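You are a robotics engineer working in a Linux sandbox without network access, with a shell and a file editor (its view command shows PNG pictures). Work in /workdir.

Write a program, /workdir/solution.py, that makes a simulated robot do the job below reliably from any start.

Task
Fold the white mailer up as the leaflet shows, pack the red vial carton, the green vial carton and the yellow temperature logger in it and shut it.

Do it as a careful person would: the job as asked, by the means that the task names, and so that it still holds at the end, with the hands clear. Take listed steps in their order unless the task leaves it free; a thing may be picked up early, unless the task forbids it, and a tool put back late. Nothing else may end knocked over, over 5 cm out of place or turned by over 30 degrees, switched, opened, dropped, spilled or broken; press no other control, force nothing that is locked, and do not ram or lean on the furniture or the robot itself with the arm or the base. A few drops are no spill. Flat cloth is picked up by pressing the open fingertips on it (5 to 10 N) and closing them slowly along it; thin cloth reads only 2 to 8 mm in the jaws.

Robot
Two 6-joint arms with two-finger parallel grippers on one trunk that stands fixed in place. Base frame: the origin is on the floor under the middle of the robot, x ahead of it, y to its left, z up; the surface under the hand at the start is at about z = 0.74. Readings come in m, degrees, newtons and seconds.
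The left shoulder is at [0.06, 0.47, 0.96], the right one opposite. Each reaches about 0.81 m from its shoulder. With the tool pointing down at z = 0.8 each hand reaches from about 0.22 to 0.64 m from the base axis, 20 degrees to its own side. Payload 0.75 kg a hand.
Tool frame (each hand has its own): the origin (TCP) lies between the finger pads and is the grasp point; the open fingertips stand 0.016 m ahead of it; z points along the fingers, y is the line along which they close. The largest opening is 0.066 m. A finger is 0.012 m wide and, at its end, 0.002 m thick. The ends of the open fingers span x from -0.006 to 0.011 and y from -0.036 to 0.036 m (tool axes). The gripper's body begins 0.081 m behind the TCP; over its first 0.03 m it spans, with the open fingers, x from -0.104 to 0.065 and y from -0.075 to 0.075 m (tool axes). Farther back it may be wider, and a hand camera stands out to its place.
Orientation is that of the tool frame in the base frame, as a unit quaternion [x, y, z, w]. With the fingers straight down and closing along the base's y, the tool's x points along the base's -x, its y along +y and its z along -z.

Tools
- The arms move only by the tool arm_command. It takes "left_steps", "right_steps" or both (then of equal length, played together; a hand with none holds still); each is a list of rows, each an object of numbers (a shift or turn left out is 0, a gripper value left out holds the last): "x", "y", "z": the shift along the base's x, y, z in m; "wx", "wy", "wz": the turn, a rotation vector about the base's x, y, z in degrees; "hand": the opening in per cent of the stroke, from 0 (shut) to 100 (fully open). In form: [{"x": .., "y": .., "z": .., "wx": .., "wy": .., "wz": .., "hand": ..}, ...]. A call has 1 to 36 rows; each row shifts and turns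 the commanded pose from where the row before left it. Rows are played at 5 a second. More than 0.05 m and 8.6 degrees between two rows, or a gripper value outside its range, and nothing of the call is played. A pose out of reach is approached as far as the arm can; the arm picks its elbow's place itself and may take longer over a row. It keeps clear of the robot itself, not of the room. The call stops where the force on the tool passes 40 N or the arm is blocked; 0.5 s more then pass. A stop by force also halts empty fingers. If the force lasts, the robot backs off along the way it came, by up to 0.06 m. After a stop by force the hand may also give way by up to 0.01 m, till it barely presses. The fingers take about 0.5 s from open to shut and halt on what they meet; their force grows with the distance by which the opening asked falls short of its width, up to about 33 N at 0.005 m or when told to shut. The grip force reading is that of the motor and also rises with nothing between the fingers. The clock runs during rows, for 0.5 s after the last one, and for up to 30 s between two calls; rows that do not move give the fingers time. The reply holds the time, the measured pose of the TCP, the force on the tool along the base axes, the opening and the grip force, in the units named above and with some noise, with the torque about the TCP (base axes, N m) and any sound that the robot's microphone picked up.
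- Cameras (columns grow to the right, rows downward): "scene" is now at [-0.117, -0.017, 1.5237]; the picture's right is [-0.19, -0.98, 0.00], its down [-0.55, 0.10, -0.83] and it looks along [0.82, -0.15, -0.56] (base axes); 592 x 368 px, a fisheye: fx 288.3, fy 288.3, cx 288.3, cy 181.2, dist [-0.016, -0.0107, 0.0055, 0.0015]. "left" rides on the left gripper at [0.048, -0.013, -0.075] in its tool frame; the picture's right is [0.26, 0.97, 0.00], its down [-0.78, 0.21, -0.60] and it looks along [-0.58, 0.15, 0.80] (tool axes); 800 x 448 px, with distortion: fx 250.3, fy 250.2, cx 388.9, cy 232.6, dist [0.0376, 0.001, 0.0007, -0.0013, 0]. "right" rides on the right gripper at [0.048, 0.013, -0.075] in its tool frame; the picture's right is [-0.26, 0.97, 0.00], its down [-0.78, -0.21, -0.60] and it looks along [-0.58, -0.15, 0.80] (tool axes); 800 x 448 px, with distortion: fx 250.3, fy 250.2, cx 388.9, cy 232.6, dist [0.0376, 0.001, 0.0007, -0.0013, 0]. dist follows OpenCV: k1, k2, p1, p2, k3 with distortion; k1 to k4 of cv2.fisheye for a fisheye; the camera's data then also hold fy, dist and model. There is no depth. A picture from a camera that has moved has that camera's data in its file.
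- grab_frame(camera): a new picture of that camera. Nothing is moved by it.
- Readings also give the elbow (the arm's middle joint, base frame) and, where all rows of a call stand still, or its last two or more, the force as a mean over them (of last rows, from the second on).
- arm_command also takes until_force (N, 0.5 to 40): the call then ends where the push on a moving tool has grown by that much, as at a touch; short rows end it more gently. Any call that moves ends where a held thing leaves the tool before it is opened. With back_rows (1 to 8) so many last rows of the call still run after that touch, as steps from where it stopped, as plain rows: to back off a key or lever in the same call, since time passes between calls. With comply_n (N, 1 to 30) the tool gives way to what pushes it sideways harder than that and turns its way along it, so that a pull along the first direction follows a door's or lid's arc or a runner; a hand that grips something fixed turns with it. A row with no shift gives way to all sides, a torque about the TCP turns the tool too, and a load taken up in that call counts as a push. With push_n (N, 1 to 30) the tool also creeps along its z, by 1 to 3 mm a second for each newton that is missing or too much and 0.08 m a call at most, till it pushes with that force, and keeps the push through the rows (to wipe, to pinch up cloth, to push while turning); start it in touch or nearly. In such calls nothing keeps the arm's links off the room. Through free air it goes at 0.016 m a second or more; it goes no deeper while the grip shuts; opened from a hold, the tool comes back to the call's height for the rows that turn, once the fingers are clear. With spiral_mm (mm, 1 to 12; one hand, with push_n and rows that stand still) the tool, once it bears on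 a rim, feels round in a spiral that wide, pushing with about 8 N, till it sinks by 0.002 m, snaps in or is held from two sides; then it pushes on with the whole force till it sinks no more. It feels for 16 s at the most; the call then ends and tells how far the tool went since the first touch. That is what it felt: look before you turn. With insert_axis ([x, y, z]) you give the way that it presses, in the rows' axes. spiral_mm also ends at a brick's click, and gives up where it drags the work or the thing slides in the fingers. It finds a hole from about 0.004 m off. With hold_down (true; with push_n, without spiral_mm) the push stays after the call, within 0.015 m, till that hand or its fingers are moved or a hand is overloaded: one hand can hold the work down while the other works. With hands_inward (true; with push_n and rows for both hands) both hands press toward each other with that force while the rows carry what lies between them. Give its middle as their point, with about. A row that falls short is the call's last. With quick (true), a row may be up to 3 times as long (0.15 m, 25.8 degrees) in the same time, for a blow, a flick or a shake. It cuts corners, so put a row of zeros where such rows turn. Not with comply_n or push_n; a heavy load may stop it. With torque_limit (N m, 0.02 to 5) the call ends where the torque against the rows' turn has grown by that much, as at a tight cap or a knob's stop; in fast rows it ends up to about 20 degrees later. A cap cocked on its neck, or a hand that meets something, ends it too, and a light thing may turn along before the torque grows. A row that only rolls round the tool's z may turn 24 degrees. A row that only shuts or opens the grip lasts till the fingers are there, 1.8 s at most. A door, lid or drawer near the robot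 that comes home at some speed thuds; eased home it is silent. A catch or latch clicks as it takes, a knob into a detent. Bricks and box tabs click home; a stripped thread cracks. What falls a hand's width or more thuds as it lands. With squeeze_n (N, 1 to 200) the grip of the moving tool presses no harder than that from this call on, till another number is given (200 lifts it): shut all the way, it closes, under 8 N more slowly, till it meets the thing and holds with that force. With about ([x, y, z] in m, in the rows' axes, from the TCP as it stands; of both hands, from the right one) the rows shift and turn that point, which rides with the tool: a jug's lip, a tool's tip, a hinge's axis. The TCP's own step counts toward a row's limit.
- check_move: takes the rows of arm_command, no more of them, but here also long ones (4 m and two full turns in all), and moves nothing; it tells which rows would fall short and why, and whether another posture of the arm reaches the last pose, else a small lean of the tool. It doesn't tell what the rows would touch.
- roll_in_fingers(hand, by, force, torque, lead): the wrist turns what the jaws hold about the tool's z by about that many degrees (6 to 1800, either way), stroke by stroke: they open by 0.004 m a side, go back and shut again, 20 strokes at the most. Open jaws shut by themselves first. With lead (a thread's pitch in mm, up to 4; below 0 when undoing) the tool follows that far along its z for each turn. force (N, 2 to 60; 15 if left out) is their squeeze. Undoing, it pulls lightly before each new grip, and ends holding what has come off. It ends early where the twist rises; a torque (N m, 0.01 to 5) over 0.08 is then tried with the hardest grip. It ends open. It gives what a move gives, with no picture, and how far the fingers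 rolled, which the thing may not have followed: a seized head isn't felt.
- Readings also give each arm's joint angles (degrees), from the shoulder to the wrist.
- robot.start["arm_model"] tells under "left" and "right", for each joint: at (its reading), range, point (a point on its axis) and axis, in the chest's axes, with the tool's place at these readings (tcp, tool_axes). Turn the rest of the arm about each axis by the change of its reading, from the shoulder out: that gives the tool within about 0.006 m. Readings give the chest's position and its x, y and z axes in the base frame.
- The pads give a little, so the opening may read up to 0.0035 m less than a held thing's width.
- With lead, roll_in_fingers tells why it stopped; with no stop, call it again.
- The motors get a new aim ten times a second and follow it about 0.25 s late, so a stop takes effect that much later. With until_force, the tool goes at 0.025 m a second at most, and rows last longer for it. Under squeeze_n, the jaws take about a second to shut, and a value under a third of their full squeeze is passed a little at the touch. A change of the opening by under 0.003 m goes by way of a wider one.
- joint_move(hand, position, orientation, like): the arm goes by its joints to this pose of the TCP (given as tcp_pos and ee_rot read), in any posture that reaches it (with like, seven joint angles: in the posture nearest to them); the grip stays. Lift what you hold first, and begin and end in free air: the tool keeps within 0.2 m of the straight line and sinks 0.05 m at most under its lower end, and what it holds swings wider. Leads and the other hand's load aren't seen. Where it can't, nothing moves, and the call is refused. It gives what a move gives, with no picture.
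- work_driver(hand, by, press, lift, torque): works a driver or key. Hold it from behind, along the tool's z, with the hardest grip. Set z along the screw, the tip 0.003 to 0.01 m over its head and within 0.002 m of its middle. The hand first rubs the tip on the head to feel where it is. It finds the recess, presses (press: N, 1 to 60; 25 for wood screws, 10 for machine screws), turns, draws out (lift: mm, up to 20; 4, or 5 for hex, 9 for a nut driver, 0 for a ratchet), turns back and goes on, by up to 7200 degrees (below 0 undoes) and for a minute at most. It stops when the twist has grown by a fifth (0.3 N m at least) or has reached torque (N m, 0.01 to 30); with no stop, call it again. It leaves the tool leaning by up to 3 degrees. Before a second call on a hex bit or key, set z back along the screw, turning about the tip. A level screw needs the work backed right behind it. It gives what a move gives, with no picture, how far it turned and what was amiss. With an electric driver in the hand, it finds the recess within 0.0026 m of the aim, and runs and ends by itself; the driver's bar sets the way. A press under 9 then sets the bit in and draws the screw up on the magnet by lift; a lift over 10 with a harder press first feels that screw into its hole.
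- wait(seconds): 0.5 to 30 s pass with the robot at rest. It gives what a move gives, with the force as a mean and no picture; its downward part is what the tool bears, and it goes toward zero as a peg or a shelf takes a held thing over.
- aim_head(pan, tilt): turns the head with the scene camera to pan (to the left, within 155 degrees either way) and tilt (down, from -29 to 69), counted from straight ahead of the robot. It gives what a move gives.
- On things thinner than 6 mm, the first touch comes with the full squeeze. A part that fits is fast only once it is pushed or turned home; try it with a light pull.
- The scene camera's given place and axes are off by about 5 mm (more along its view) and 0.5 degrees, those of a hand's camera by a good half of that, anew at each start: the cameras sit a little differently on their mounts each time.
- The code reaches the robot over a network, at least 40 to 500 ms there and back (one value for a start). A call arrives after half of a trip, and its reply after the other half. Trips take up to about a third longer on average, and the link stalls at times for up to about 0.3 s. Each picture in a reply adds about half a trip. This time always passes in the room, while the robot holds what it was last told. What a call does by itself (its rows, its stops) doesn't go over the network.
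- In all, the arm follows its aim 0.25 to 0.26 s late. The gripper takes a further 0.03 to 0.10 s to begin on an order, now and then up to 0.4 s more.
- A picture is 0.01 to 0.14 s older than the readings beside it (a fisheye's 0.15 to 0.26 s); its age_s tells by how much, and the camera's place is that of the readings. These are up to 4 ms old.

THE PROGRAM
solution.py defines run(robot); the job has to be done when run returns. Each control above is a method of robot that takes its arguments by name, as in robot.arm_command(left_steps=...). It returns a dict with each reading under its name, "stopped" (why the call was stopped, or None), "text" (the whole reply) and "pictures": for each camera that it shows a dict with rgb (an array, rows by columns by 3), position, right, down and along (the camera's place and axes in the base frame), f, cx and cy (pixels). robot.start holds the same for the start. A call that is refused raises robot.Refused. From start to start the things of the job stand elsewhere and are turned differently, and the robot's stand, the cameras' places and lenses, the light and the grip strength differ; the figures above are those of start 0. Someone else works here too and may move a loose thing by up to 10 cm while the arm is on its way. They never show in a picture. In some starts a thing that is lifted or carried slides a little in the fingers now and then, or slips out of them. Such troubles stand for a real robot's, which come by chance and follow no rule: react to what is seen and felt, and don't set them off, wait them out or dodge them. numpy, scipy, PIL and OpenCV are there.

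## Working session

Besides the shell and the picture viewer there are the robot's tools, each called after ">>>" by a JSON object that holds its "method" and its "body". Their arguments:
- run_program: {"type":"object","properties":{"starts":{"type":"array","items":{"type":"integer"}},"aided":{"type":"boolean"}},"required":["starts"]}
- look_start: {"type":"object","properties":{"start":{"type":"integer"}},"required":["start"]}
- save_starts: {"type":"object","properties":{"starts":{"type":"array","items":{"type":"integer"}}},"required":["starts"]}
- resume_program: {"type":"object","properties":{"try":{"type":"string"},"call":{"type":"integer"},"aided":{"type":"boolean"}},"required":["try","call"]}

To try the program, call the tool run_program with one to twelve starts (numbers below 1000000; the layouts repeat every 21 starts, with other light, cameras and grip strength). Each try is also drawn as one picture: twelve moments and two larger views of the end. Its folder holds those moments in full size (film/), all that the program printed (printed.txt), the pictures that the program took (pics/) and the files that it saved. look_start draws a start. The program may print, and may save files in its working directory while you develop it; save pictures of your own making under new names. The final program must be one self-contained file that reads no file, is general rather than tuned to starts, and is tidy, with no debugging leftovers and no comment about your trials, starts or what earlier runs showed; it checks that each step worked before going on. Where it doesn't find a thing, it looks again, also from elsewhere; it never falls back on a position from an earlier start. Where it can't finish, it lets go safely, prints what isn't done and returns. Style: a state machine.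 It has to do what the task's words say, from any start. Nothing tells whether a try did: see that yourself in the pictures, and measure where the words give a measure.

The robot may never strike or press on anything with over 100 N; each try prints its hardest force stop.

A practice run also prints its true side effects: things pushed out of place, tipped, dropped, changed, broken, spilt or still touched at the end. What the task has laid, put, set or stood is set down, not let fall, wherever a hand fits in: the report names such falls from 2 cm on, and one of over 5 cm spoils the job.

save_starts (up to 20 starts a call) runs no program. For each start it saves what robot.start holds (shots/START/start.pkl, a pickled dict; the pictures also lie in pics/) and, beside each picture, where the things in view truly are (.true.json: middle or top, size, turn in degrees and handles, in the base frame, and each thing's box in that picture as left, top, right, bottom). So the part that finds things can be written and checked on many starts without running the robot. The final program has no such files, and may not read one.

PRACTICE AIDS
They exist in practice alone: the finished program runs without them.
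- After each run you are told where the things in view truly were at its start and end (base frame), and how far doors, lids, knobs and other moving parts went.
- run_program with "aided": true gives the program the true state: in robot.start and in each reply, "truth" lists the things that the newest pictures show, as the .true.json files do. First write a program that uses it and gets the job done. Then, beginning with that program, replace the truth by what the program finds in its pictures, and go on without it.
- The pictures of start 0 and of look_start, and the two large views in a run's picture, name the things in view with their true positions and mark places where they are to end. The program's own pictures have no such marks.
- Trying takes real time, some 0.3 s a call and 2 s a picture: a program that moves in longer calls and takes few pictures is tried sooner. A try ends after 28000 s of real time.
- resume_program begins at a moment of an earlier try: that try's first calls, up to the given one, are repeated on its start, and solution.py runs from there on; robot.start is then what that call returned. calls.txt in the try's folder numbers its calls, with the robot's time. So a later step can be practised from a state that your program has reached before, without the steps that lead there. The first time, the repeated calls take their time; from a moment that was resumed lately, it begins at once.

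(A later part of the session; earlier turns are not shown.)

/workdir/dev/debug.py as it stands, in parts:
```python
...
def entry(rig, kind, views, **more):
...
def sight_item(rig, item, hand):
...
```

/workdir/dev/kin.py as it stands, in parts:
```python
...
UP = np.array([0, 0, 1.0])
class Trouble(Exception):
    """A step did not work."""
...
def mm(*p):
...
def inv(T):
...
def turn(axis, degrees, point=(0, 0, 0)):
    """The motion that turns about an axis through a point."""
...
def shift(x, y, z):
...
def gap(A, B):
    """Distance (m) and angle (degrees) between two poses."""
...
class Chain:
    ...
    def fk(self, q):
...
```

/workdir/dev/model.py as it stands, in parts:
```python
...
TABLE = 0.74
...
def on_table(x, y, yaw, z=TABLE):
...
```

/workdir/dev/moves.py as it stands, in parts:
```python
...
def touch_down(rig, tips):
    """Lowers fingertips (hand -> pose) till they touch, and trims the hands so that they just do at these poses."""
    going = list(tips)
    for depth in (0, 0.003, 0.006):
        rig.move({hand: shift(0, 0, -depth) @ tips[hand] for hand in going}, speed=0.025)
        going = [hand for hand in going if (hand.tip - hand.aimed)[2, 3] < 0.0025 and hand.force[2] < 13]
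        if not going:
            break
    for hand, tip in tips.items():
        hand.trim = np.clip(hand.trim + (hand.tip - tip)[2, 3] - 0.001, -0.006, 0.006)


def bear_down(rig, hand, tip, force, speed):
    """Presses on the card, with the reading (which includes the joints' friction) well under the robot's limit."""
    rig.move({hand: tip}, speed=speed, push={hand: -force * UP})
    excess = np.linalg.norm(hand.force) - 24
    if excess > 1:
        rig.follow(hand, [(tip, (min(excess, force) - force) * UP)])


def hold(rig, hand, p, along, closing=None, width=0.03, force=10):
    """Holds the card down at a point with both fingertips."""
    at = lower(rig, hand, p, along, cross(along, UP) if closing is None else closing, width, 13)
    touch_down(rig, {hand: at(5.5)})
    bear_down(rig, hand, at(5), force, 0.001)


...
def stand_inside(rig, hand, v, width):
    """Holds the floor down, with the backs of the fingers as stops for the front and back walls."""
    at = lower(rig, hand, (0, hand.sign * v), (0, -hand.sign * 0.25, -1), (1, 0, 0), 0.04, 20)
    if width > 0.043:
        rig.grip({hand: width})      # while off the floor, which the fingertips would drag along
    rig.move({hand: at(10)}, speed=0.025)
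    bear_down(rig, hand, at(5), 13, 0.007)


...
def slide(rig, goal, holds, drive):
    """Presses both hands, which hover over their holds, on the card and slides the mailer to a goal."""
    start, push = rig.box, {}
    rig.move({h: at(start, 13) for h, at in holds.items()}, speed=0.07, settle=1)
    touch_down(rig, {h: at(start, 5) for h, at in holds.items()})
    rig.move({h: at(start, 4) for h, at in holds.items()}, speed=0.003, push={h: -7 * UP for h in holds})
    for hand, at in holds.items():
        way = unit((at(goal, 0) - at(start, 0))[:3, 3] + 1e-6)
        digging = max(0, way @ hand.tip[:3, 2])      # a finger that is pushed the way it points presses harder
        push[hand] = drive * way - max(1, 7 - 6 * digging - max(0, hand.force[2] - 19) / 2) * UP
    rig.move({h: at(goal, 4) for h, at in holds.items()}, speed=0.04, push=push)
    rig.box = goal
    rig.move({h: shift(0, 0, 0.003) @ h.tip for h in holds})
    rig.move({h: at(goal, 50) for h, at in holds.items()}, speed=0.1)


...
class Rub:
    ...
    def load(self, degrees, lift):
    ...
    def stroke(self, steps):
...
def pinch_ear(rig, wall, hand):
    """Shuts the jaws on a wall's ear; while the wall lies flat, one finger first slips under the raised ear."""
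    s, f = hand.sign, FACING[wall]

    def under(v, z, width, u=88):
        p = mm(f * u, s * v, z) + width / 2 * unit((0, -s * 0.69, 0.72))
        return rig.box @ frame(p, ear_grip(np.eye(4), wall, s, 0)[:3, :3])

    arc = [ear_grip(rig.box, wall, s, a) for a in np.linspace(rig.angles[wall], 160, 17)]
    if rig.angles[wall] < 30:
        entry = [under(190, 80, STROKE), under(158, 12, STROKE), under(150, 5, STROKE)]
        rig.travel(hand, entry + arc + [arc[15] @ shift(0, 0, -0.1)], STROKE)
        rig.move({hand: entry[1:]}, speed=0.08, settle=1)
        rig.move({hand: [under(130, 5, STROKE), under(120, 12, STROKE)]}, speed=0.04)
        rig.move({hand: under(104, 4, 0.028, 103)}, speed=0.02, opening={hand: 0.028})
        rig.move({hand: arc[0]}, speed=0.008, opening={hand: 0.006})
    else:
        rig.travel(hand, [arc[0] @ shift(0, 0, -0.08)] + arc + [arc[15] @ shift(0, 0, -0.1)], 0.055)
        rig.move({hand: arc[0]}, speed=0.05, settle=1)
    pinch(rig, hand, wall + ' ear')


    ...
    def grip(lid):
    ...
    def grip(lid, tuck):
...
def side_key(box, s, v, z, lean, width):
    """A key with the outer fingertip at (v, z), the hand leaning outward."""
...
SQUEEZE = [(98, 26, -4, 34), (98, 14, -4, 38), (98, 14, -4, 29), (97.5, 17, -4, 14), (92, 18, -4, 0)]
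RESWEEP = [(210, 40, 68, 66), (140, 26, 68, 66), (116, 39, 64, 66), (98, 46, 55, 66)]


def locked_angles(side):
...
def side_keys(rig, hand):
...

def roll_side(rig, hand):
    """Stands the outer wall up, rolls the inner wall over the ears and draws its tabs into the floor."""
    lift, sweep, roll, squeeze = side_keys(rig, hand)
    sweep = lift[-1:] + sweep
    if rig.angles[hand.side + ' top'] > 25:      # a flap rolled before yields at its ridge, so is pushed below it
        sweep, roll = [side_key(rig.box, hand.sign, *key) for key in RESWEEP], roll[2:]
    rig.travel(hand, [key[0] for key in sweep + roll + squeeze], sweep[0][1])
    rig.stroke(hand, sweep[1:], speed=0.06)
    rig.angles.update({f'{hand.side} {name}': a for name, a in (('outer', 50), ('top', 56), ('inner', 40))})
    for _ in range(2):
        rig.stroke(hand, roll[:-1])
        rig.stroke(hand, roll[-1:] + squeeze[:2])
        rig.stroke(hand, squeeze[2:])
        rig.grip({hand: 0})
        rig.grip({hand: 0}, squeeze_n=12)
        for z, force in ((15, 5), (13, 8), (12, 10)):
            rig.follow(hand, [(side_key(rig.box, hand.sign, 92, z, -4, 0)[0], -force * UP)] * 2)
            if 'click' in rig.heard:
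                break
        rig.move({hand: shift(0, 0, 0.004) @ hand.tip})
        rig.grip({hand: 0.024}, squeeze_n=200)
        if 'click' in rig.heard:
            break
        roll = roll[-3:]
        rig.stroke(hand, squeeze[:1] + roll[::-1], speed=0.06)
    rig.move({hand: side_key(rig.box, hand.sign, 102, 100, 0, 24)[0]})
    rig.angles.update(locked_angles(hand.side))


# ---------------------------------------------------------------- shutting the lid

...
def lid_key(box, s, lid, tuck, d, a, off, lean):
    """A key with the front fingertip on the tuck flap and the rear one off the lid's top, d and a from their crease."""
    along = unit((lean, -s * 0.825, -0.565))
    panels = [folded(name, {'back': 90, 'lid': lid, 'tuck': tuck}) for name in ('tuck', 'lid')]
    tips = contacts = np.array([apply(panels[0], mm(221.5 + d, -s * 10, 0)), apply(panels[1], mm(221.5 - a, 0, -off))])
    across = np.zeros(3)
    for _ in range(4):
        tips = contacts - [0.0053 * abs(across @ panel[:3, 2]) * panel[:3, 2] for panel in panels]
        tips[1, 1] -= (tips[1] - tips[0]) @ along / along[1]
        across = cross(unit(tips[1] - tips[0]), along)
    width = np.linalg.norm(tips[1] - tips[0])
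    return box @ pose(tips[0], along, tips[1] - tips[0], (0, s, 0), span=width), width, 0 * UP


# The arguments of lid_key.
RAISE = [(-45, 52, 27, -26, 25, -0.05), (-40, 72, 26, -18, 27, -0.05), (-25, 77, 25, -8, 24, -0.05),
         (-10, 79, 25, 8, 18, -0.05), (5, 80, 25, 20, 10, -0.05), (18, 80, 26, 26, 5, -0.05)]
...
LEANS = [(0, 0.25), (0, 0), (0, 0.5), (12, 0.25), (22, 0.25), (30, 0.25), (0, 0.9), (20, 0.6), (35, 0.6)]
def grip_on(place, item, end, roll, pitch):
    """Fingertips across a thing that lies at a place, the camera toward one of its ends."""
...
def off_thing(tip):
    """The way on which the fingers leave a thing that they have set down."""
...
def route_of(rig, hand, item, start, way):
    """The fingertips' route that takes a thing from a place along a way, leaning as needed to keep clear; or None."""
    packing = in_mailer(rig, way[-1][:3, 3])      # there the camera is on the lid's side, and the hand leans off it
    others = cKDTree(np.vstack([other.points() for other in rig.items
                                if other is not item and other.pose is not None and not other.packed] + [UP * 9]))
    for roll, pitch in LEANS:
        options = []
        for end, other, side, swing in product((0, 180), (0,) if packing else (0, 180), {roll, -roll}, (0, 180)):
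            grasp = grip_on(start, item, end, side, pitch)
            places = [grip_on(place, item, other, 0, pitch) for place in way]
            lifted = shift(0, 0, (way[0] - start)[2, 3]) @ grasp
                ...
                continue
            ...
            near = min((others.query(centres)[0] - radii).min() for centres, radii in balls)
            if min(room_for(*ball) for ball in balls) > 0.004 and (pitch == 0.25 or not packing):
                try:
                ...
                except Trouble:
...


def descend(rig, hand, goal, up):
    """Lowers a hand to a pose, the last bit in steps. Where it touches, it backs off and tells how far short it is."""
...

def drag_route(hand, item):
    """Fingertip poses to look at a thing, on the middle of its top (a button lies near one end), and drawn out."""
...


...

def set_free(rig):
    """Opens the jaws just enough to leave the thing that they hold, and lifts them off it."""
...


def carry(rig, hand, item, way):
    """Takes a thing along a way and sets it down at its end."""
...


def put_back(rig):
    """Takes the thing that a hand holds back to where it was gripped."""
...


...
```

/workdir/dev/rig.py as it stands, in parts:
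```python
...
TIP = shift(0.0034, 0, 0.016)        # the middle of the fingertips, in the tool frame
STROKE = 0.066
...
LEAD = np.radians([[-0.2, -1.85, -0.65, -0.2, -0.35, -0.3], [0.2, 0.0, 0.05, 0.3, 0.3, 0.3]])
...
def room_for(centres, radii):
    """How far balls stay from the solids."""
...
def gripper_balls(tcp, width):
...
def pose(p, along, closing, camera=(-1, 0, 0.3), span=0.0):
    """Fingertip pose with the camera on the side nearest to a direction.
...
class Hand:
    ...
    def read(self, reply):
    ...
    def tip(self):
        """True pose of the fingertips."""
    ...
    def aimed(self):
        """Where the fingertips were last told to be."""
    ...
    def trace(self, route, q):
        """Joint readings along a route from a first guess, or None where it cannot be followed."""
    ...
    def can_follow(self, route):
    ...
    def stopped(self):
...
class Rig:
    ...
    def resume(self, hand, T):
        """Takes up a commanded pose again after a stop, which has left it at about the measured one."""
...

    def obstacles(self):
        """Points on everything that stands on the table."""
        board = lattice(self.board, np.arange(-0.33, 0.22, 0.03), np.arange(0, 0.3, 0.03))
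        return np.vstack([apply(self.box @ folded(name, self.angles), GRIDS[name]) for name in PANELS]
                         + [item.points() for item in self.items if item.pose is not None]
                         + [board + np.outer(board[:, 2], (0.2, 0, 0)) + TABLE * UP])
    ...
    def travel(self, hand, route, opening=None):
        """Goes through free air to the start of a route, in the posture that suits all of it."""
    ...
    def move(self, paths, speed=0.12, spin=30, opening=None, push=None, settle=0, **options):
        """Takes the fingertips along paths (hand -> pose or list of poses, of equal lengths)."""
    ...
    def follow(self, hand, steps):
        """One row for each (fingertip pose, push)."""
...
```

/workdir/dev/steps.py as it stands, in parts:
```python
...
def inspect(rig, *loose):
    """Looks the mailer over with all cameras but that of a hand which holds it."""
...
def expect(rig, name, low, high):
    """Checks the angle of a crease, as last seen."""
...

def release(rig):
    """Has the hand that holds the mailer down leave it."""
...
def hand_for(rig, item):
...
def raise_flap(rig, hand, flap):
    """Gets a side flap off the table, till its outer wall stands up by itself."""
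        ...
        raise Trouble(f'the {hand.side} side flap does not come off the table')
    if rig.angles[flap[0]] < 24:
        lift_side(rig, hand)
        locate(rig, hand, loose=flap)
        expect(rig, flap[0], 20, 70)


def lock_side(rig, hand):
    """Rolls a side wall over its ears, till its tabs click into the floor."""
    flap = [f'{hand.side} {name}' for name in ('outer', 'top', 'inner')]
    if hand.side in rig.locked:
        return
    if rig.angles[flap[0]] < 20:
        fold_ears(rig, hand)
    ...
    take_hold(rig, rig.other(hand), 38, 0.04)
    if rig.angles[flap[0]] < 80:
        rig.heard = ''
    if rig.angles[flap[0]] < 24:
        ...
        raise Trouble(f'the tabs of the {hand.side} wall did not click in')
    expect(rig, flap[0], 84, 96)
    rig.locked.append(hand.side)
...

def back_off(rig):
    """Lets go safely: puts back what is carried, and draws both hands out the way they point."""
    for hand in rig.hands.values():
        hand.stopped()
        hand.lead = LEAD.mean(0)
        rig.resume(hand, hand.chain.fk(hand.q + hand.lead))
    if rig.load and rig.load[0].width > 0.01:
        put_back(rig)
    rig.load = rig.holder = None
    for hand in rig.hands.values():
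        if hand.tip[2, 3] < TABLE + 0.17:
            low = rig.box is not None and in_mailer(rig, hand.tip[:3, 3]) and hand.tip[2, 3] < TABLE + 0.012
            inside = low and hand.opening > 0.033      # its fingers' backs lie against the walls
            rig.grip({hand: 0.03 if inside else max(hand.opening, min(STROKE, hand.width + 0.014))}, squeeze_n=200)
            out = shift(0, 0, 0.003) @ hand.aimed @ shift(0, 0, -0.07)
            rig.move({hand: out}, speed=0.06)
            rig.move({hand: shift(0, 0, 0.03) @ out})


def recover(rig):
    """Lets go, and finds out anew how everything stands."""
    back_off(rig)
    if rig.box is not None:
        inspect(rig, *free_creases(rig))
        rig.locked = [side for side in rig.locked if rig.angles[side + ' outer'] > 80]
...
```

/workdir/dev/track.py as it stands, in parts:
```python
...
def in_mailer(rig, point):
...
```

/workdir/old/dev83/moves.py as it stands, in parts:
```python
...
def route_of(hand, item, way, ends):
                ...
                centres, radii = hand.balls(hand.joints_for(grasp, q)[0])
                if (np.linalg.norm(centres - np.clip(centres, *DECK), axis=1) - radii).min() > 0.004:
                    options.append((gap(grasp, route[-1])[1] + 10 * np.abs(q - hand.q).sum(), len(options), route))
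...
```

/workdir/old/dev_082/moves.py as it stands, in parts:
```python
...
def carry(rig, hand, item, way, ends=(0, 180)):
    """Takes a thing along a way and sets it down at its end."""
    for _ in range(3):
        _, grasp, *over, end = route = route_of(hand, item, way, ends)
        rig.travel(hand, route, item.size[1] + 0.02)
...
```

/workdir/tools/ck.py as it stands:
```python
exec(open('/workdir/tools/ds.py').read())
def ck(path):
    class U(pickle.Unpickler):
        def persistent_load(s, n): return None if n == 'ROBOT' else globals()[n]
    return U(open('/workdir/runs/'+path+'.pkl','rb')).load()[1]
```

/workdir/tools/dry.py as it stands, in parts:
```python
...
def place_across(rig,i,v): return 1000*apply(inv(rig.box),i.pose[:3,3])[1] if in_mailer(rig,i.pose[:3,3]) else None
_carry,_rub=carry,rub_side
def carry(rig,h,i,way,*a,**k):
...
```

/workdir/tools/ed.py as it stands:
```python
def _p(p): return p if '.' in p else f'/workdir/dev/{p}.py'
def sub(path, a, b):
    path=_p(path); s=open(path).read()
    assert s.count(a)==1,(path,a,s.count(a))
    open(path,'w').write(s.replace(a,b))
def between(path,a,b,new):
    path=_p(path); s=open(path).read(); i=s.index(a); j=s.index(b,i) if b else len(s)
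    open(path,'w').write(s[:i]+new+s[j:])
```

```bash
cd /workdir; cat dev/debug.py; sed -n 303,313p dev/moves.py
```

```text
# ================================================================ dev only
import pickle, base64, io, sys as _sys, time as _time, traceback as _tb
np.set_printoptions(suppress=True, precision=1, linewidth=200)
RESUME = None
CHEAT = True
STOP_AT = None
FROM = None
MOST = 6
TROUBLES = []
NAMES = {'front wall': 'front', 'back wall': 'back', 'lid': 'lid', 'tuck flap': 'tuck'}
CENTRES = {'floor': (0, 0), 'front': (-0.0855, 0), 'back': (0.0855, 0), 'lid': (0.170, 0)}
for s_, n_ in ((1, 'left'), (-1, 'right')):
    NAMES.update({n_ + ' ' + a: n_ + ' ' + b for a, b in (('front ear', 'front ear'), ('back ear', 'back ear'), ('outer wall', 'outer'), ('wall top', 'top'), ('inner wall', 'inner'), ('lid wing', 'wing'))})
    CENTRES.update({n_ + ' outer': (0, s_ * 0.1247), n_ + ' top': (0, s_ * 0.1597), n_ + ' inner': (0, s_ * 0.1935)})
TRUTH, SHOWN, LOG, TRACE, ROWS = {}, {}, [], [], []
short = lambda n: n.replace('left ', 'L').replace('right ', 'R').replace('front ear', 'fe').replace('back ear', 'be')
I = lambda v: ','.join(f'{x:.0f}' for x in v)


def true_state(since):
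    T = {n: t for n, t in TRUTH.items() if t['n'] > since}
    ang = {NAMES[n]: t['now'] for n, t in T.items() if 'now' in t and n in NAMES}
    A, Bp = [], []
    known = lambda m: m == 'floor' or (m in ang and known(PANELS[m][0]))
    for n, t in T.items():
        m = 'floor' if n == 'white mailer' else NAMES.get(n)
        if m in CENTRES and 'centre' in t and known(m):
            A.append(apply(folded(m, ang), np.r_[CENTRES[m], 0.0015])[:2]); Bp.append(t['centre'][:2])
    M = T.get('white mailer')
    if M:
        for du in (-0.05, 0.05): A.append((du, 0)); Bp.append(apply(on_table(*M['centre'][:2], M['yaw'] + 90), (du, 0, 0))[:2])
    if len(A) < 2: return None, ang
    A, Bp = np.array(A), np.array(Bp)
    a, b = A - A.mean(0), Bp - Bp.mean(0)
    yaw = np.degrees(np.arctan2((a[:, 0] * b[:, 1] - a[:, 1] * b[:, 0]).sum(), (a * b).sum()))
    return on_table(*(Bp.mean(0) - turn(UP, yaw)[:2, :2] @ A.mean(0)), yaw), ang


def where():
    f, names = _sys._getframe(2), []
    while f:
        if f.f_code.co_name not in ('g', 'play', 'move', 'stroke', 'follow', 'command', 'jump', 'go', 'work', 'run', '<module>', '_run_code', '_run_module_as_main', '<listcomp>'): names.append(f.f_code.co_name)
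        f = f.f_back
    return '/'.join(names[:2][::-1])


class Counted:
    def __init__(s, robot): s._r = robot; s.n = 0; s.start = robot.start; s.Refused = robot.Refused; s.rig = None
    def __getattr__(s, k):
        f = getattr(s._r, k)
        def g(**kw):
            s.n += 1
            r = f(**kw)
            s.where = where()
            for t in r.get('truth') or []: TRUTH[t['name'].replace('white mailer ', '')] = dict(t, n=s.n)
            odd = [l for l in r['text'].split('\n') if not l.startswith(('time:', 'left_', 'right_', 'chest ', 'head pan', 'taken', 'left joints allow', 'right joints allow', 'truth', 'stops so far'))]
            if odd: note(f'<{s.n}> {s.where} ' + ' / '.join(odd)[:300])
            return r
        return g


def note(text, loud=False):
    TRACE.append(text)
    if loud: print(text)


_take, _look, _row_to, _track, _sight_item, _calibrate, _place_across, _Trouble = Rig.take, Rig.look, Hand.row_to, track, sight_item, calibrate, place_across, Trouble.__init__
def take(rig, reply):
    _take(rig, reply)
    n, s = rig.robot.n, ''
    for h in rig.hands.values():
        if rig.box is not None and np.abs(SHOWN.get(h.side, 0) - h.q).max() > 0.003:
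            SHOWN[h.side] = h.q
            s += f" {h.side[0].upper()} {I((inv(rig.box) @ h.tip)[:3, 3] * 1e3)} off {I((inv(rig.box) @ h.tip - inv(rig.box) @ h.aimed)[:3, 3] * 1e3)} F {I(h.force)} w{h.width * 1e3:.1f}"
    for name, t in TRUTH.items():
        if t['n'] == n:
            if 'now' in t and name in NAMES and abs(SHOWN.get(name, 0) - t['now']) >= 1.5:
                SHOWN[name] = t['now']; s += f" {short(NAMES[name])}={t['now']:.0f}"
            elif 'now' not in t and name not in ('inside', 'leaflet') and 'centre' in t:
                v = np.r_[np.array(t['centre']) * 1e3 - (0, 0, 740), t.get('yaw', 0), t.get('tilt', 0) or 0]
                d = np.abs(SHOWN.get(name, v + 5) - v)
                if d.max() > 1.9:
                    SHOWN[name] = v; s += f" [{name.split()[0]} {I(v)}]"
    note(f'{n} {rig.robot.where}{s}')
    return reply
def look(rig, hand=None):
    view = _look(rig, hand)
    view.n, view.balls = rig.robot.n, {s: (h.q, h.width, h.error) for s, h in rig.hands.items()}
    return view
def row_to(hand, goal, lead):
    return _row_to(hand, goal, lead)
Rig.take, Rig.look, Hand.row_to = take, look, row_to
STATE = ['']


def pack_view(v):
    d = {k: x for k, x in v.__dict__.items() if k not in ('rgb', 'pale', 'bright', 'hand', 'light', 'card')}
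    return dict(d, png=cv2.imencode('.png', v.rgb)[1], side=v.hand.side if v.hand else None)


def entry(rig, kind, views, **more):
    LOG.append(dict(more, kind=kind, state=STATE[0], where=where(), views=[pack_view(v) for v in views], box=rig.box, angles=dict(rig.angles), board=rig.board,
                    items=[(i.pose, i.packed) for i in rig.items], truth={k: dict(t) for k, t in TRUTH.items()}, true=true_state(views[0].n - 1)))
    return LOG[-1]


SHARE, _agreement = [0], agreement
def agreement(*a):
    SHARE[0] = _agreement(*a); return SHARE[0]


def true_item(item):
    t = TRUTH[item.name]
    return on_table(*t['centre'][:2], t['yaw'])


def track(rig, views, loose=()):
    e = entry(rig, 'track', views, loose=loose)
    (B, ang), before, q = e['true'], rig.box, 0
    try: _track(rig, views, loose); q = SHARE[0]
    finally:
        e['got'] = rig.box, dict(rig.angles)
        d = inv(before) @ rig.box
        s = f"  #{len(LOG) - 1} q{q:.2f} box {I(rig.box[:2, 3] * 1e3)},{yaw_of(rig.box):.0f} moved {I(d[:2, 3] * 1e3)},{yaw_of(d):.0f} " + ' '.join(f'{short(n)}={rig.angles[n]:.0f}' for n in loose)
        if B is not None:
            d = inv(B) @ rig.box
            s += f" ERR {I(d[:2, 3] * 1e3)},{yaw_of(d):.1f} " + ' '.join(f'{short(n)}:{rig.angles[n] - a:+.0f}' for n, a in ang.items() if abs(rig.angles[n] - a) > 4)
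        note(s)


def sight_item(rig, item, hand):
    looks, before = [], item.pose
    def spy(h=None): looks.append(Rig.look(rig, h)); return looks[-1]
    rig.look = spy
    try: sure = _sight_item(rig, item, hand)
    finally:
        del rig.look
        entry(rig, 'item', looks, item=item.name)
    d = inv(true_item(item)) @ item.pose if item.name in TRUTH else np.eye(4)
    note(f'  #{len(LOG) - 1} item {item.name[:5]} sure={sure} moved {gap(before, item.pose)[0] * 1e3:.0f} ERR {I(d[:2, 3] * 1e3)},{(yaw_of(d) + 90) % 180 - 90:.0f}')
    return sure


def calibrate(hands, seen, box):
    out = _calibrate(hands, seen, box)
    note(f'  # calibrate {len(seen)} misfit {out[1]:.2f}')
    return out


def place_across(rig, item, view):
    v = _place_across(rig, item, view)
    note(f'  # across {item.name[:5]} {v}')
    return v


def trouble_init(s, *a):
    _Trouble(s, *a)
    if 'cannot reach its work' not in a[0]: note(f'!! {a[0]}')
Trouble.__init__ = trouble_init


class _P(pickle.Pickler):
    def persistent_id(s, o):
        if isinstance(o, type) and o.__module__ == Rig.__module__: return o.__name__
        if isinstance(o, Counted): return 'ROBOT'
    def reducer_override(s, o):
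        if isinstance(o, View): return (int, ())
        if type(o).__module__ == Rig.__module__ and not isinstance(o, (type, Counted)): return (object.__new__, (type(o),), o.__dict__)
        return NotImplemented


class Stop(BaseException): pass


def enter(rig, name, troubled):
    STATE[0] = name
    rig.reply = {k: v for k, v in rig.reply.items() if k != 'pictures'}
    with open(f'ck_{rig.robot.n}.pkl', 'wb') as f: _P(f).dump((rig.robot.n, rig, name, TRUTH, troubled))
    note(f"== {name} @{rig.robot.n} t{rig.reply['time']:.0f}")
    if troubled: print(f'@{rig.robot.n}', end=' '); TROUBLES.append(name)
    if name == STOP_AT or len(TROUBLES) > MOST: raise Stop


def work(rig, index=0, troubled=False):
    table, failures = list(states(rig).items()), 0
    while index < len(table):
        name, step = table[index]
        enter(rig, name, troubled)
        try:
            if troubled: recover(rig)
            step(rig)
            index, troubled, failures = index + 1, False, 0
        except (Trouble, rig.robot.Refused) as trouble:
            print(f'{name}: {trouble}')
            failures, troubled = failures + 1, True
            if failures > RETRIES: return give_up(rig, [s[0] for s in table[index:]])


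def run(robot):
    c, rig = Counted(robot), None
    try:
        if RESUME is None:
            rig, index, troubled = Rig(c), 0, False
            for t in robot.start.get('truth') or []: TRUTH[t['name'].replace('white mailer ', '')] = dict(t, n=0)
        else:
            class U(pickle.Unpickler):
                def persistent_load(s, n): return c if n == 'ROBOT' else globals()[n]
            c.n, rig, name, truth, troubled = U(io.BytesIO(base64.b64decode(RESUME))).load()
            TRUTH.update(truth)
            index = list(states(rig)).index(FROM or name)
        work(rig, index, troubled)
    except Stop: pass
    except Exception: print(_tb.format_exc()[-900:])
    finally:
        print('END', STATE[0], c.n, ' '.join(f"{short(NAMES[n])}={t['now']:.0f}" for n, t in TRUTH.items() if n in NAMES and 'now' in t), f'cpu {_time.process_time():.0f}')
        open('trace.txt', 'w').write('\n'.join(TRACE) + '\n')
        pickle.dump(dict(log=LOG, rows=ROWS, errors={s: h.error for s, h in rig.hands.items()}, arm=robot.start.get('arm_model')), open('log.pkl', 'wb'))
Hand.trim = 0.0

# ---------------------------------------------------------------- the side walls

def side_key(box, s, v, z, lean, width):
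    """A key with the outer fingertip at (v, z), the hand leaning outward."""
    c, n = np.cos(np.radians(lean)), np.sin(np.radians(lean))
    return box @ pose(mm(0, s * v, z), (0, -s * n, -c), (0, -s * c, n), span=width / 1000), width / 1000, 0 * UP


def roll_key(box, s, angle, r, lean):
    """A key with the outer fingertip at the side wall and the inner one on the rolled part, r from its crease."""
```

```bash
cd /workdir; cat > /tmp/e1.py <<'EOF'
exec(open('/workdir/tools/ed.py').read())
# 2 touch_down / bear_down
sub('moves', "for depth in (0, 0.003, 0.006):", "for depth in (-0.0035, 0, 0.003, 0.006):")
sub('moves', "- 0.001, -0.006, 0.006)", "- 0.001, -0.008, 0.008)")
between('moves', "def bear_down(", "def hold(", '''def bear_down(rig, hand, tip, force):
    """Presses on the card, with the reading (which includes the joints' friction) well under the robot's limit."""
    rig.move({hand: tip}, speed=0.007)
    for _ in range(2):
        more = np.clip((24 - np.linalg.norm(hand.force)) / 1.2, -8, force + hand.push[2])
        if abs(more) > 1:
            rig.follow(hand, [(tip, hand.push - share * more * UP) for share in (0.5, 1)])


''')
sub('moves', "bear_down(rig, hand, at(5), force, 0.001)", "bear_down(rig, hand, at(5), force)")
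sub('moves', "bear_down(rig, hand, at(5), 13, 0.007)", "bear_down(rig, hand, at(5), 13)")
# 3 slide
sub('moves', "max(1, 7 - 6 * digging - max(0, hand.force[2] - 19) / 2)", "max(0, 7 - 9 * digging - max(0, hand.force[2] - 19) / 2)")
# 1 pinch_ear
between('moves', "        entry = [under(190, 80, STROKE)", "        rig.move({hand: under(104", '''        entry = [under(190, 80), under(158, 14), under(152, 10)]
        rig.travel(hand, entry + arc + [arc[15] @ shift(0, 0, -0.1)], STROKE)
        rig.move({hand: entry[1:]}, speed=0.08, settle=1)
        touch_down(rig, {hand: under(152, 2)})
        rig.move({hand: [under(150, 6.5), under(130, 6), under(120, 12)]}, speed=0.04)
''')
sub('moves', "def under(v, z, width, u=88):", "def under(v, z, width=STROKE, u=88):")
# 4, 5 side walls
sub('moves', "RESWEEP = [(210, 40, 68, 66), (140, 26, 68, 66), (116, 39, 64, 66), (98, 46, 55, 66)]\n",
 "RESWEEP = [(210, 40, 68, 66), (140, 26, 68, 66), (116, 39, 64, 66), (98, 46, 55, 66)]\nSTRADDLE = [(116, 110, 6, 56), (114, 50, 4, 56), (104, 28, 0, 44)]\n")
between('moves', "def roll_side(", "# ---------------------------------------------------------------- shutting the lid", '''def tilt_holder(rig, degrees):
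    """Tilts the hand that stands inside toward the front, where the back of its finger pushes the wall out."""
    hand = rig.holder
    foot = hand.aimed[:3, 3] - hand.opening / 2 * rig.box[:3, 0]
    rig.move({hand: turn(rig.box[:3, 1], -degrees, foot) @ hand.aimed}, spin=8, push={hand: hand.push})


def roll_side(rig, hand):
    """Stands the outer wall up and rolls the inner wall over the ears, till both are between the fingers."""
    lift, sweep, roll, squeeze = side_keys(rig, hand)
    sweep = lift[-1:] + sweep
    if rig.angles[hand.side + ' top'] > 25:      # a flap rolled before yields at its ridge, so is pushed below it
        sweep, roll = [side_key(rig.box, hand.sign, *key) for key in RESWEEP], roll[2:]
    rig.travel(hand, [key[0] for key in sweep + roll + squeeze], sweep[0][1])
    rig.stroke(hand, sweep[1:], speed=0.06)
    rig.angles.update({f'{hand.side} {name}': a for name, a in (('outer', 50), ('top', 56), ('inner', 40))})
    rig.stroke(hand, roll[:-1])
    tilt = 0
    while (hand.tip - hand.aimed)[2, 3] > 0.006:      # the inner wall has landed on a front wall that leans in
        rig.stroke(hand, roll[-3:-2])
        if tilt > 8:
            raise Trouble(f'the {hand.side} inner wall does not go in')
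        tilt += 4.5
        tilt_holder(rig, 4.5)
        rig.stroke(hand, roll[-2:-1])
    if tilt:
        tilt_holder(rig, -tilt)
    rig.stroke(hand, roll[-1:] + squeeze[:2])


def straddle_side(rig, hand):
    """Comes down over a side wall that stands with its inner wall rolled in, till both are between the fingers."""
    keys = [side_key(rig.box, hand.sign, *key) for key in STRADDLE + SQUEEZE[1:]]
    rig.travel(hand, [key[0] for key in keys], keys[0][1])
    rig.stroke(hand, keys[1:len(STRADDLE) + 1])


def draw_tabs_in(rig, hand):
    """Squeezes the inner wall to the outer one and presses it down. Tells whether its tabs went into the floor."""
    squeeze, holder = side_keys(rig, hand)[3], rig.holder
    rig.follow(holder, [(holder.aimed, holder.push + 9 * UP)])      # the floor kicks as the tabs scrape over it
    for first in (2, 1):
        rig.stroke(hand, squeeze[first:])
        rig.grip({hand: 0})
        rig.grip({hand: 0}, squeeze_n=12)
        for z, force in ((15, 5), (13, 8), (12, 10)):
            rig.follow(hand, [(side_key(rig.box, hand.sign, 92, z, -4, 0)[0], -force * UP)] * 2)
            if 'click' in rig.heard:
                break
        tight = 0.006 < hand.width < 0.0105
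        rig.move({hand: shift(0, 0, 0.004) @ hand.tip})
        rig.grip({hand: 0.024}, squeeze_n=200)
        if 'click' in rig.heard:
            break
    rig.move({hand: side_key(rig.box, hand.sign, 102, 100, 0, 24)[0]})
    rig.angles.update(locked_angles(hand.side))
    return tight or 'click' in rig.heard


''')
between('steps', "    if rig.angles[flap[0]] < 80:\n        rig.heard = ''", "    expect(rig, flap[0], 84, 96)", '''    if rig.angles[flap[0]] < 24:
        raise_flap(rig, hand, flap)
    if rig.angles[flap[0]] < 80:
        rig.heard = ''
        roll_side(rig, hand)
    else:
        straddle_side(rig, hand)
    home = draw_tabs_in(rig, hand)
    inspect(rig, *flap)
    if not home:
        raise Trouble(f'the tabs of the {hand.side} wall did not go in')
''')
# 6 back_off
between('steps', "def back_off(", "def recover(", '''def back_off(rig):
    """Lets go safely: puts back what is carried, and draws the hands out the way they point, the holder last."""
    for hand in rig.hands.values():
        hand.stopped()
        hand.lead = LEAD.mean(0)
        rig.resume(hand, hand.chain.fk(hand.q + hand.lead))
    if rig.load and rig.load[0].width > 0.01:
        put_back(rig)
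    holder, rig.load, rig.holder = rig.holder, None, None
    if holder:
        bear_down(rig, holder, holder.aimed, 8)
    for hand in sorted(rig.hands.values(), key=lambda hand: hand is holder):
        if hand.tip[2, 3] < TABLE + 0.17:
            low = rig.box is not None and in_mailer(rig, hand.tip[:3, 3]) and hand.tip[2, 3] < TABLE + 0.012
            inside = low and hand.opening > 0.033      # its fingers' backs lie against the walls
            if hand is holder:
                rig.move({hand: shift(0, 0, 0.002) @ hand.aimed})
            rig.grip({hand: 0.03 if inside else max(hand.opening, min(STROKE, hand.width + 0.014))}, squeeze_n=200)
            out = shift(0, 0, 0.003) @ hand.aimed @ shift(0, 0, -0.07)
            rig.move({hand: out}, speed=0.06)
            rig.move({hand: shift(0, 0, 0.03) @ out})


''')
# 7, 8 things
sub('moves', "    for roll, pitch in LEANS:\n", "    for roll, pitch in LEANS[:1] if packing else LEANS:\n")
sub('moves', "grip_on(place, item, other, 0, pitch)", "grip_on(place, item, other, side, pitch)")
sub('moves', " > 0.004 and (pitch == 0.25 or not packing):", " > 0.004:")
between('moves', "def drag_route(", "def set_free(", '''def approach(rig, hand, item, plan, opening):
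    """Goes to the start of a route, planned anew till the thing is seen at rest from there. Returns it, or None."""
    sure = False
    for _ in range(5):
        route = plan()
        if route is None:
            return None
        distance, angle = gap(hand.tip, route[0])
        if sure and distance < 0.03 and angle < 30 and hand.trace(route, hand.q) is not None:
            return route
        rig.travel(hand, route, opening)
        sure = sight_item(rig, item, hand)
    raise Trouble(f'the {item.name} is not seen clearly')


def check_load(rig):
    """Checks that the jaws are as far apart as the carried thing is wide, seen along them."""
    hand, item, grasp, _ = rig.load
    if not -0.005 < hand.width - item.size[1] < 0.004 + item.size[2] * abs(grasp[2, 1]):
        raise Trouble(f'the {item.name} is not held properly')


''')
between('moves', "def carry(", "def put_back(", '''def take_along(rig, hand, item, route):
    """Grips a thing from the start of a route, and sets it down at the end."""
    _, grasp, *over, end = route
    if descend(rig, hand, grasp, -grasp[:3, 2]) and hand.tip[2, 3] > TABLE + 0.018:      # lower, it is the table
        raise Trouble(f'the fingers do not get round the {item.name}')
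    rig.grip({hand: 0}, squeeze_n=15)
    rig.load = hand, item, grasp, max(tip[2, 3] for tip in over)
    check_load(rig)
    rig.move({hand: over})
    check_load(rig)
    short = descend(rig, hand, end, UP)
    check_load(rig)
    if short > 0.012:
        raise Trouble(f'the {item.name} meets something on its way down')
    set_free(rig)
    item.pose = end @ inv(grasp) @ item.pose


def carry(rig, hand, item, way):
    """Takes a thing along a way and sets it down at its end."""
    opening = item.size[1] + (0.012 if in_mailer(rig, item.pose[:3, 3]) else 0.02)
    route = approach(rig, hand, item, lambda: route_of(rig, hand, item, item.pose, way), opening)
    if route is None:
        raise Trouble(f'the {hand.side} hand cannot reach the {item.name}')
    take_along(rig, hand, item, route)


''')
s=open('/workdir/dev/moves.py').read()
s+='''

# ---------------------------------------------------------------- things that lie close to the robot's base
# No hand gets over them, so one reaches in from ahead, low and leaning.

def is_free(hand, route, width, things):
    """Whether a hand can follow a route without meeting the solids or these things."""
    balls = [gripper_balls(tip @ inv(TIP), width) for tip in route]
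    return all(min(room_for(centres, radii), (things.query(centres)[0] - radii).min()) > 0.004
               for centres, radii in balls) and hand.can_follow(route)


def things_round(rig, item):
    points = rig.obstacles(item)
    return cKDTree(points[points[:, 2] > TABLE + 0.006])


def draw_route(hand, item, start, things):
    """The route that grips a thing at a place by one end and draws it away from the base; or None."""
    for aside, skew, end in product((0, 0.05, -0.05), (0, 15, -15, 30, -30), (0, 180)):
        grasp = (start @ turn(UP, end) @ shift(0.014 - item.size[0] / 2, 0, item.size[2] / 2) @ turn(UP, skew)
                 @ pose((0, 0, 0), (0.85, 0, -1), (0, 1, 0), camera=(1, 0, 0)))
        out, up = shift(0.285 - start[0, 3], min(0, 0.32 - start[1, 3]) + aside, 0), shift(0, 0, 0.005)
        route = [grasp @ shift(0, 0, -0.07), grasp, up @ grasp, out @ up @ up @ grasp, out @ grasp]
        if (things.query(item.points(out @ start))[0].min() > 0.015
                and is_free(hand, route + off_thing(route[-1]), STROKE, things)):
            return route
    return None


def spin_route(hand, item, things):
    """The route on which shut fingertips push one end of a thing back, till the other can be gripped; or None."""
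    lying = item.pose if item.pose[0, 1] > 0 else item.pose @ turn(UP, 180)      # its y points away from the base
    for depth, end, skew in product((25, 35, 45), (1, -1), (0, 25, -25)):
        at = lambda ahead: lying @ pose(item.size * (end / 2, 0.5, 0) + mm(-7 * end, ahead, 9),
                                        (skew / 70, -0.85, -1), (1, 0, 0), UP)
        route = [shift(0, 0, 0.02) @ at(12) @ shift(0, 0, -0.06), at(12), at(-depth)]
        spun = lying @ turn(UP, -1.15 * end * depth, mm(-17 * end, 0, 0))
        if route[-1][0, 3] > 0.168 and is_free(hand, route, 0, things) and draw_route(hand, item, spun, things):
            return route
    return None


def draw_out(rig, hand, item):
    """Draws a thing away from the base, or else spins it so that this can be done. Tells whether either was done."""
    things = things_round(rig, item)
    if route := approach(rig, hand, item, lambda: draw_route(hand, item, item.pose, things), STROKE):
        take_along(rig, hand, item, route)
    elif route := approach(rig, hand, item, lambda: spin_route(hand, item, things), 0.04):
        over, before, pushed = route
        rig.grip({hand: 0})
        descend(rig, hand, before, UP)
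        up = shift(0, 0, (hand.aimed - before)[2, 3])
        rig.move({hand: up @ pushed}, speed=0.03)
        rig.move({hand: [up @ before, over]}, speed=0.08, opening={hand: 0.04})
        sight_item(rig, item, hand)
    return route is not None
'''
open('/workdir/dev/moves.py','w').write(s)
sub('rig', '''    def obstacles(self):
        """Points on everything that stands on the table."""''', '''    def obstacles(self, but=None):
        """Points on everything that stands on the table, but for one thing."""''')
sub('rig', "for item in self.items if item.pose is not None]", "for item in self.items if item.pose is not None and item is not but]")
between('steps', "    for _ in range(3):\n        if item.points()[:, 0].min() < limit:", "def release(", '''    for _ in range(4):
        if item.points()[:, 0].min() < limit:
            release(rig)
            moved = draw_out(rig, hand_for(rig, item), item)
            inspect(rig)
            if not moved:
                return


''')
EOF
python3 /tmp/e1.py && python3 tools/build.py final && python3 tools/lint.py; python3 tools/build.py; cat tools/ds.py
```

```text
undefined {}
unused []
long []
exec(open('/workdir/tools/common.py').read())
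import pickle
def load(run):
    return pickle.load(open(f'/workdir/runs/{run}/log.pkl','rb'))
def mkrig(start):
    class R: pass
    r=R(); r.start=pickle.load(open(f'/workdir/shots/{start%21}/start.pkl','rb'))
    return Rig(r)
def unpack(rig,d):
    v=object.__new__(View); v.__dict__.update(d)
    v.rgb=cv2.imdecode(d['png'],1)
    v.develop()
    v.hand=rig.hands[d['side']] if d['side'] else None
    for s,(q,w,e) in d['balls'].items():
        h=rig.hands[s]; h.q,h.width,h.error=q,w,e
    return v
def setup(rig,e):
    rig.box,rig.angles,rig.board=e['box'],dict(e['angles']),e['board']
    for it,(p,k) in zip(rig.items,e['items']): it.pose,it.packed=p,k
    return [unpack(rig,d) for d in e['views']]
def sheet(ims,cols,path='/workdir/v/a.png'):
    h=max(i.shape[0] for i in ims); w=max(i.shape[1] for i in ims)
    rows=-(-len(ims)//cols); out=np.zeros((rows*h,cols*w,3),np.uint8)
    for k,i in enumerate(ims): out[k//cols*h:k//cols*h+i.shape[0],k%cols*w:k%cols*w+i.shape[1]]=i
    cv2.imwrite(path,out[...,::-1])
```

```bash
cd /workdir; cat > tools/reach2.py <<'EOF'
exec(open('/workdir/tools/ck.py').read())
import time
rig=ck('102_start81/ck_71')
k=int(sys.argv[1]); item=rig.items[k]; hand=rig.left if k<2 else rig.right
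for o in rig.items:
    if o is not item: o.pose=None
T=[]
for x in eval(sys.argv[2]):
    row=[]
    for y in eval(sys.argv[3]):
        s=''
        for yaw in (0,30,60,90,120,150):
            item.pose=on_table(x,y,yaw); th=things_round(rig,item); t=time.time()
            s+='d' if draw_route(hand,item,item.pose,th) else 's' if spin_route(hand,item,th) else '.'
            T.append(time.time()-t)
        row.append(s)
    print(x,row,flush=True)
print('time',np.mean(T),max(T))
EOF
(timeout 500 python3 tools/reach2.py 2 "(0.16,0.17,0.18,0.19,0.205,0.22,0.24,0.26)" "(-0.22,-0.3,-0.38,-0.46)" > /tmp/a.txt &) ; timeout 500 python3 tools/reach2.py 1 "(0.16,0.17,0.18,0.19,0.205,0.215)" "(0.16,0.24,0.32,0.38,0.44)"; sleep 5; cat /tmp/a.txt
```

```text
0.16 ['dd...d', 'dd...d', 'dd...d', '......', '......']
0.17 ['dd...d', 'dd...d', 'dd...d', 'd.....', '......']
0.18 ['ddd.dd', 'ddd.dd', 'dd..dd', 'd...dd', '......']
0.19 ['dddsdd', 'dddsdd', 'ddssdd', 'd...dd', '......']
0.205 ['dddsdd', 'dddsdd', 'ddssdd', 'dss.dd', '......']
0.215 ['dddddd', 'dddddd', 'ddsddd', 'dssddd', '......']
time 0.024195290936364067 0.23927712440490723
0.16 ['dd...d', 'dd...d', 'dd...d', 'dd...d']
0.17 ['dd...d', 'dd...d', 'dd...d', 'dd...d']
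0.18 ['ddd.dd', 'ddd.dd', 'ddd.dd', 'ddd..d']
0.19 ['dddsdd', 'dddsdd', 'dddsdd', 'dddssd']
0.205 ['dddsdd', 'dddsdd', 'dddsdd', 'dddssd']
0.22 ['dddddd', 'dddddd', 'dddddd', 'ddddsd']
0.24 ['dddddd', 'dddddd', 'dddddd', 'ddddsd']
0.26 ['dddddd', 'dddddd', 'dddddd', 'ddddsd']
time 0.024198611577351887 0.1691889762878418
```

```bash
cd /workdir; grep -h "\[yellow" runs/105_start79/trace.txt runs/102_start79/trace.txt 2>/dev/null | sed 's/.*\[yellow/[yellow/' | head -8; sed -i 's/^_carry,_rub=carry,rub_side/_carry,_rub,_draw=carry,rub_side,draw_out\ndef draw_out(rig,h,i):\n    rig.target=i; r=_draw(rig,h,i); rig.target=None; CARR.append(f"DRAW{i.name[0]}{int(r)}>{i.pose[0,3]:.2f},{i.pose[1,3]:.2f}"); return r/' tools/dry.py; (timeout 560 python3 tools/dry.py 0,1,2,3,4,5,6,7,8,9,10 > /tmp/d1.txt 2>&1 &); timeout 560 python3 tools/dry.py 11,12,13,14,15,16,17,18,19,20 > /tmp/d2.txt 2>&1; sleep 20; cat /tmp/d1.txt /tmp/d2.txt | cut -c1-250
```

```text
[yellow 181,-339,9,-106,0]
[yellow 280,-338,9,-106,0]
[yellow 278,-403,50,-89,1]
[yellow 280,-404,32,-89,0]
[yellow 277,-402,31,-90,1]
[yellow 277,-401,20,-89,1]
[yellow 277,-402,15,-89,1]
[yellow 277,-402,10,-89,0]
0 25s 698 r>0.28,0.32,-90 g>0.52,0.33,-90 y>0.35,-0.47,180
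1 23s 693 r>0.27,0.33,-90 g>0.53,0.31,180 y>0.28,-0.40,-90
2 25s 696 r>0.28,0.32,-90 g>0.53,0.31,180 y>0.40,-0.47,-0
3 23s 695 r>0.28,0.33,-90 g>0.52,0.33,-90 y>0.28,-0.41,-90
4 22s 695 r>0.28,0.33,-90 g>0.52,0.32,-90 y>0.28,-0.41,-90
5 20s 676 r>0.26,0.31,180 g>0.53,0.31,180
6 21s 691 DRAWy1>0.28,-0.43 r>0.26,0.31,180 g>0.53,0.31,-0
7 22s 711 DRAWy1>0.28,-0.33 r>0.26,0.31,180 g>0.53,0.31,0 y>0.28,-0.40,-90
8 22s 697 r>0.53,0.33,-90 g>0.27,0.32,-90 y>0.52,-0.40,-90
9 22s 697 r>0.28,0.33,-90 g>0.52,0.33,-90 y>0.52,-0.41,-90
10 22s 698 r>0.26,0.31,180 g>0.52,0.32,-90 y>0.43,-0.47,-0
('item', 'back wall', 'bring/slide', 'l') -6 @7
('item', 'back wall', 'slide/touch_down', 'l') -4 @7
('item', 'back wall', 'take_along/descend', 'l') 2 @8
11 26s 699 g>0.28,0.33,-90 y>0.52,-0.40,-90 r>0.52,0.33,-90
12 26s 702 r>0.28,0.32,-90 g>0.52,0.32,-90 y>0.40,-0.47,180
13 23s 697 r>0.26,0.31,-0 g>0.52,0.33,-90 y>0.46,-0.47,-0
14 22s 677 r>0.28,0.33,-90 g>0.52,0.33,-90
15 24s 696 r>0.52,0.33,-90 g>0.58,0.33,90 y>0.34,-0.47,180
16 21s 706 DRAWy1>0.28,-0.38 r>0.26,0.31,180 g>0.53,0.31,0 y>0.28,-0.40,-90
17 22s 696 r>0.26,0.31,180 g>0.52,0.33,-90 y>0.28,-0.40,-90
18 22s 715 DRAWy1>0.28,-0.38 r>0.26,0.31,-0 g>0.52,0.32,-90 y>0.28,-0.40,-90
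19 22s 695 r>0.28,0.33,-90 g>0.52,0.33,-90 y>0.43,-0.47,0
20 21s 693 r>0.26,0.31,0 g>0.52,0.33,-90 y>0.44,-0.47,180
('item', 'back wall', 'take_along/descend', 'l') 7 @19
('item', 'red carton', 'take_along/descend', 'l') 7 @15
```

```bash
cd /workdir; sed -i 's/for yaw in (0,30,60,90,120,150):/for yaw in eval(sys.argv[4]):/' tools/reach2.py; python3 tools/reach2.py 2 "(0.165,0.175,0.181,0.187,0.193)" "(-0.26,-0.339,-0.42)" "range(40,141,10)"; ls runs/105_start79 runs/102_start79 runs/106_start81; grep -n "==" runs/102_start79/trace.txt | head -5; grep "yellow" runs/102_start79/trace.txt | head -5 | cut -c1-200
```

```text
0.165 ['dd.......dd', 'dd.......dd', 'dd.......dd']
0.175 ['dd.......dd', 'dd.......dd', 'dd.......dd']
0.181 ['ddd.s.s.ddd', 'ddd.s.s.ddd', 'ddd.s.s.ddd']
0.187 ['ddddsssdddd', 'ddddsssdddd', 'ddddsssdddd']
0.193 ['ddddsssdddd', 'ddddsssdddd', 'ddddsssdddd']
time 0.033690484364827473 0.14963722229003906
runs/102_start79:
calls.txt
ck_0.pkl
ck_135.pkl
ck_158.pkl
ck_173.pkl
ck_188.pkl
ck_19.pkl
film
film.png
log.pkl
pics
printed.txt
solution.py
trace.txt

runs/105_start79:
calls.txt
ck_135.pkl
film
film.png
log.pkl
pics
printed.txt
solution.py
trace.txt

runs/106_start81:
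calls.txt
ck_71.pkl
film
film.png
log.pkl
pics
printed.txt
solution.py
trace.txt
1:== survey @0 t0
20:== back wall @19 t29
121:== back wall @135 t176
143:== back wall @158 t211
159:== back wall @173 t237
1 survey [white 321,-103,1,-108,0] [red 245,258,16,-95,0] [green 493,272,16,-64,0] [yellow 253,-377,9,-103,0]
129 pick_up/descend R -12,-337,30 off 1,1,0 F 2,2,5 w56.0 [yellow 190,-344,9,-106,0]
130 descend/settle [yellow 181,-339,9,-106,0]
!! the yellow temperature logger is not held properly
```

```bash
cd /workdir; python3 - <<'EOF'
exec(open('/workdir/tools/ed.py').read())
sub('moves', "product((25, 35, 45), (1, -1), (0, 25, -25))", "product((35, 30, 25, 20, 15, 45), (1, -1), (0, 25, -25))")
EOF
python3 tools/build.py; python3 tools/reach2.py 2 "(0.17,0.175,0.181,0.187)" "(-0.339,)" "range(40,141,5)"; python3 tools/build.py runs/102_start79/ck_135.pkl t/after_clear.py; cat t/after_clear.py
```

```text
0.17 ['dddd.............dddd']
0.175 ['dddd..s.......s..dddd']
0.181 ['ddddddssss.ssssdddddd']
0.187 ['dddddddsssssssddddddd']
time 0.08685951289676484 0.4407989978790283

def hold_wall(rig, wall, hand):
    raise Stop
```

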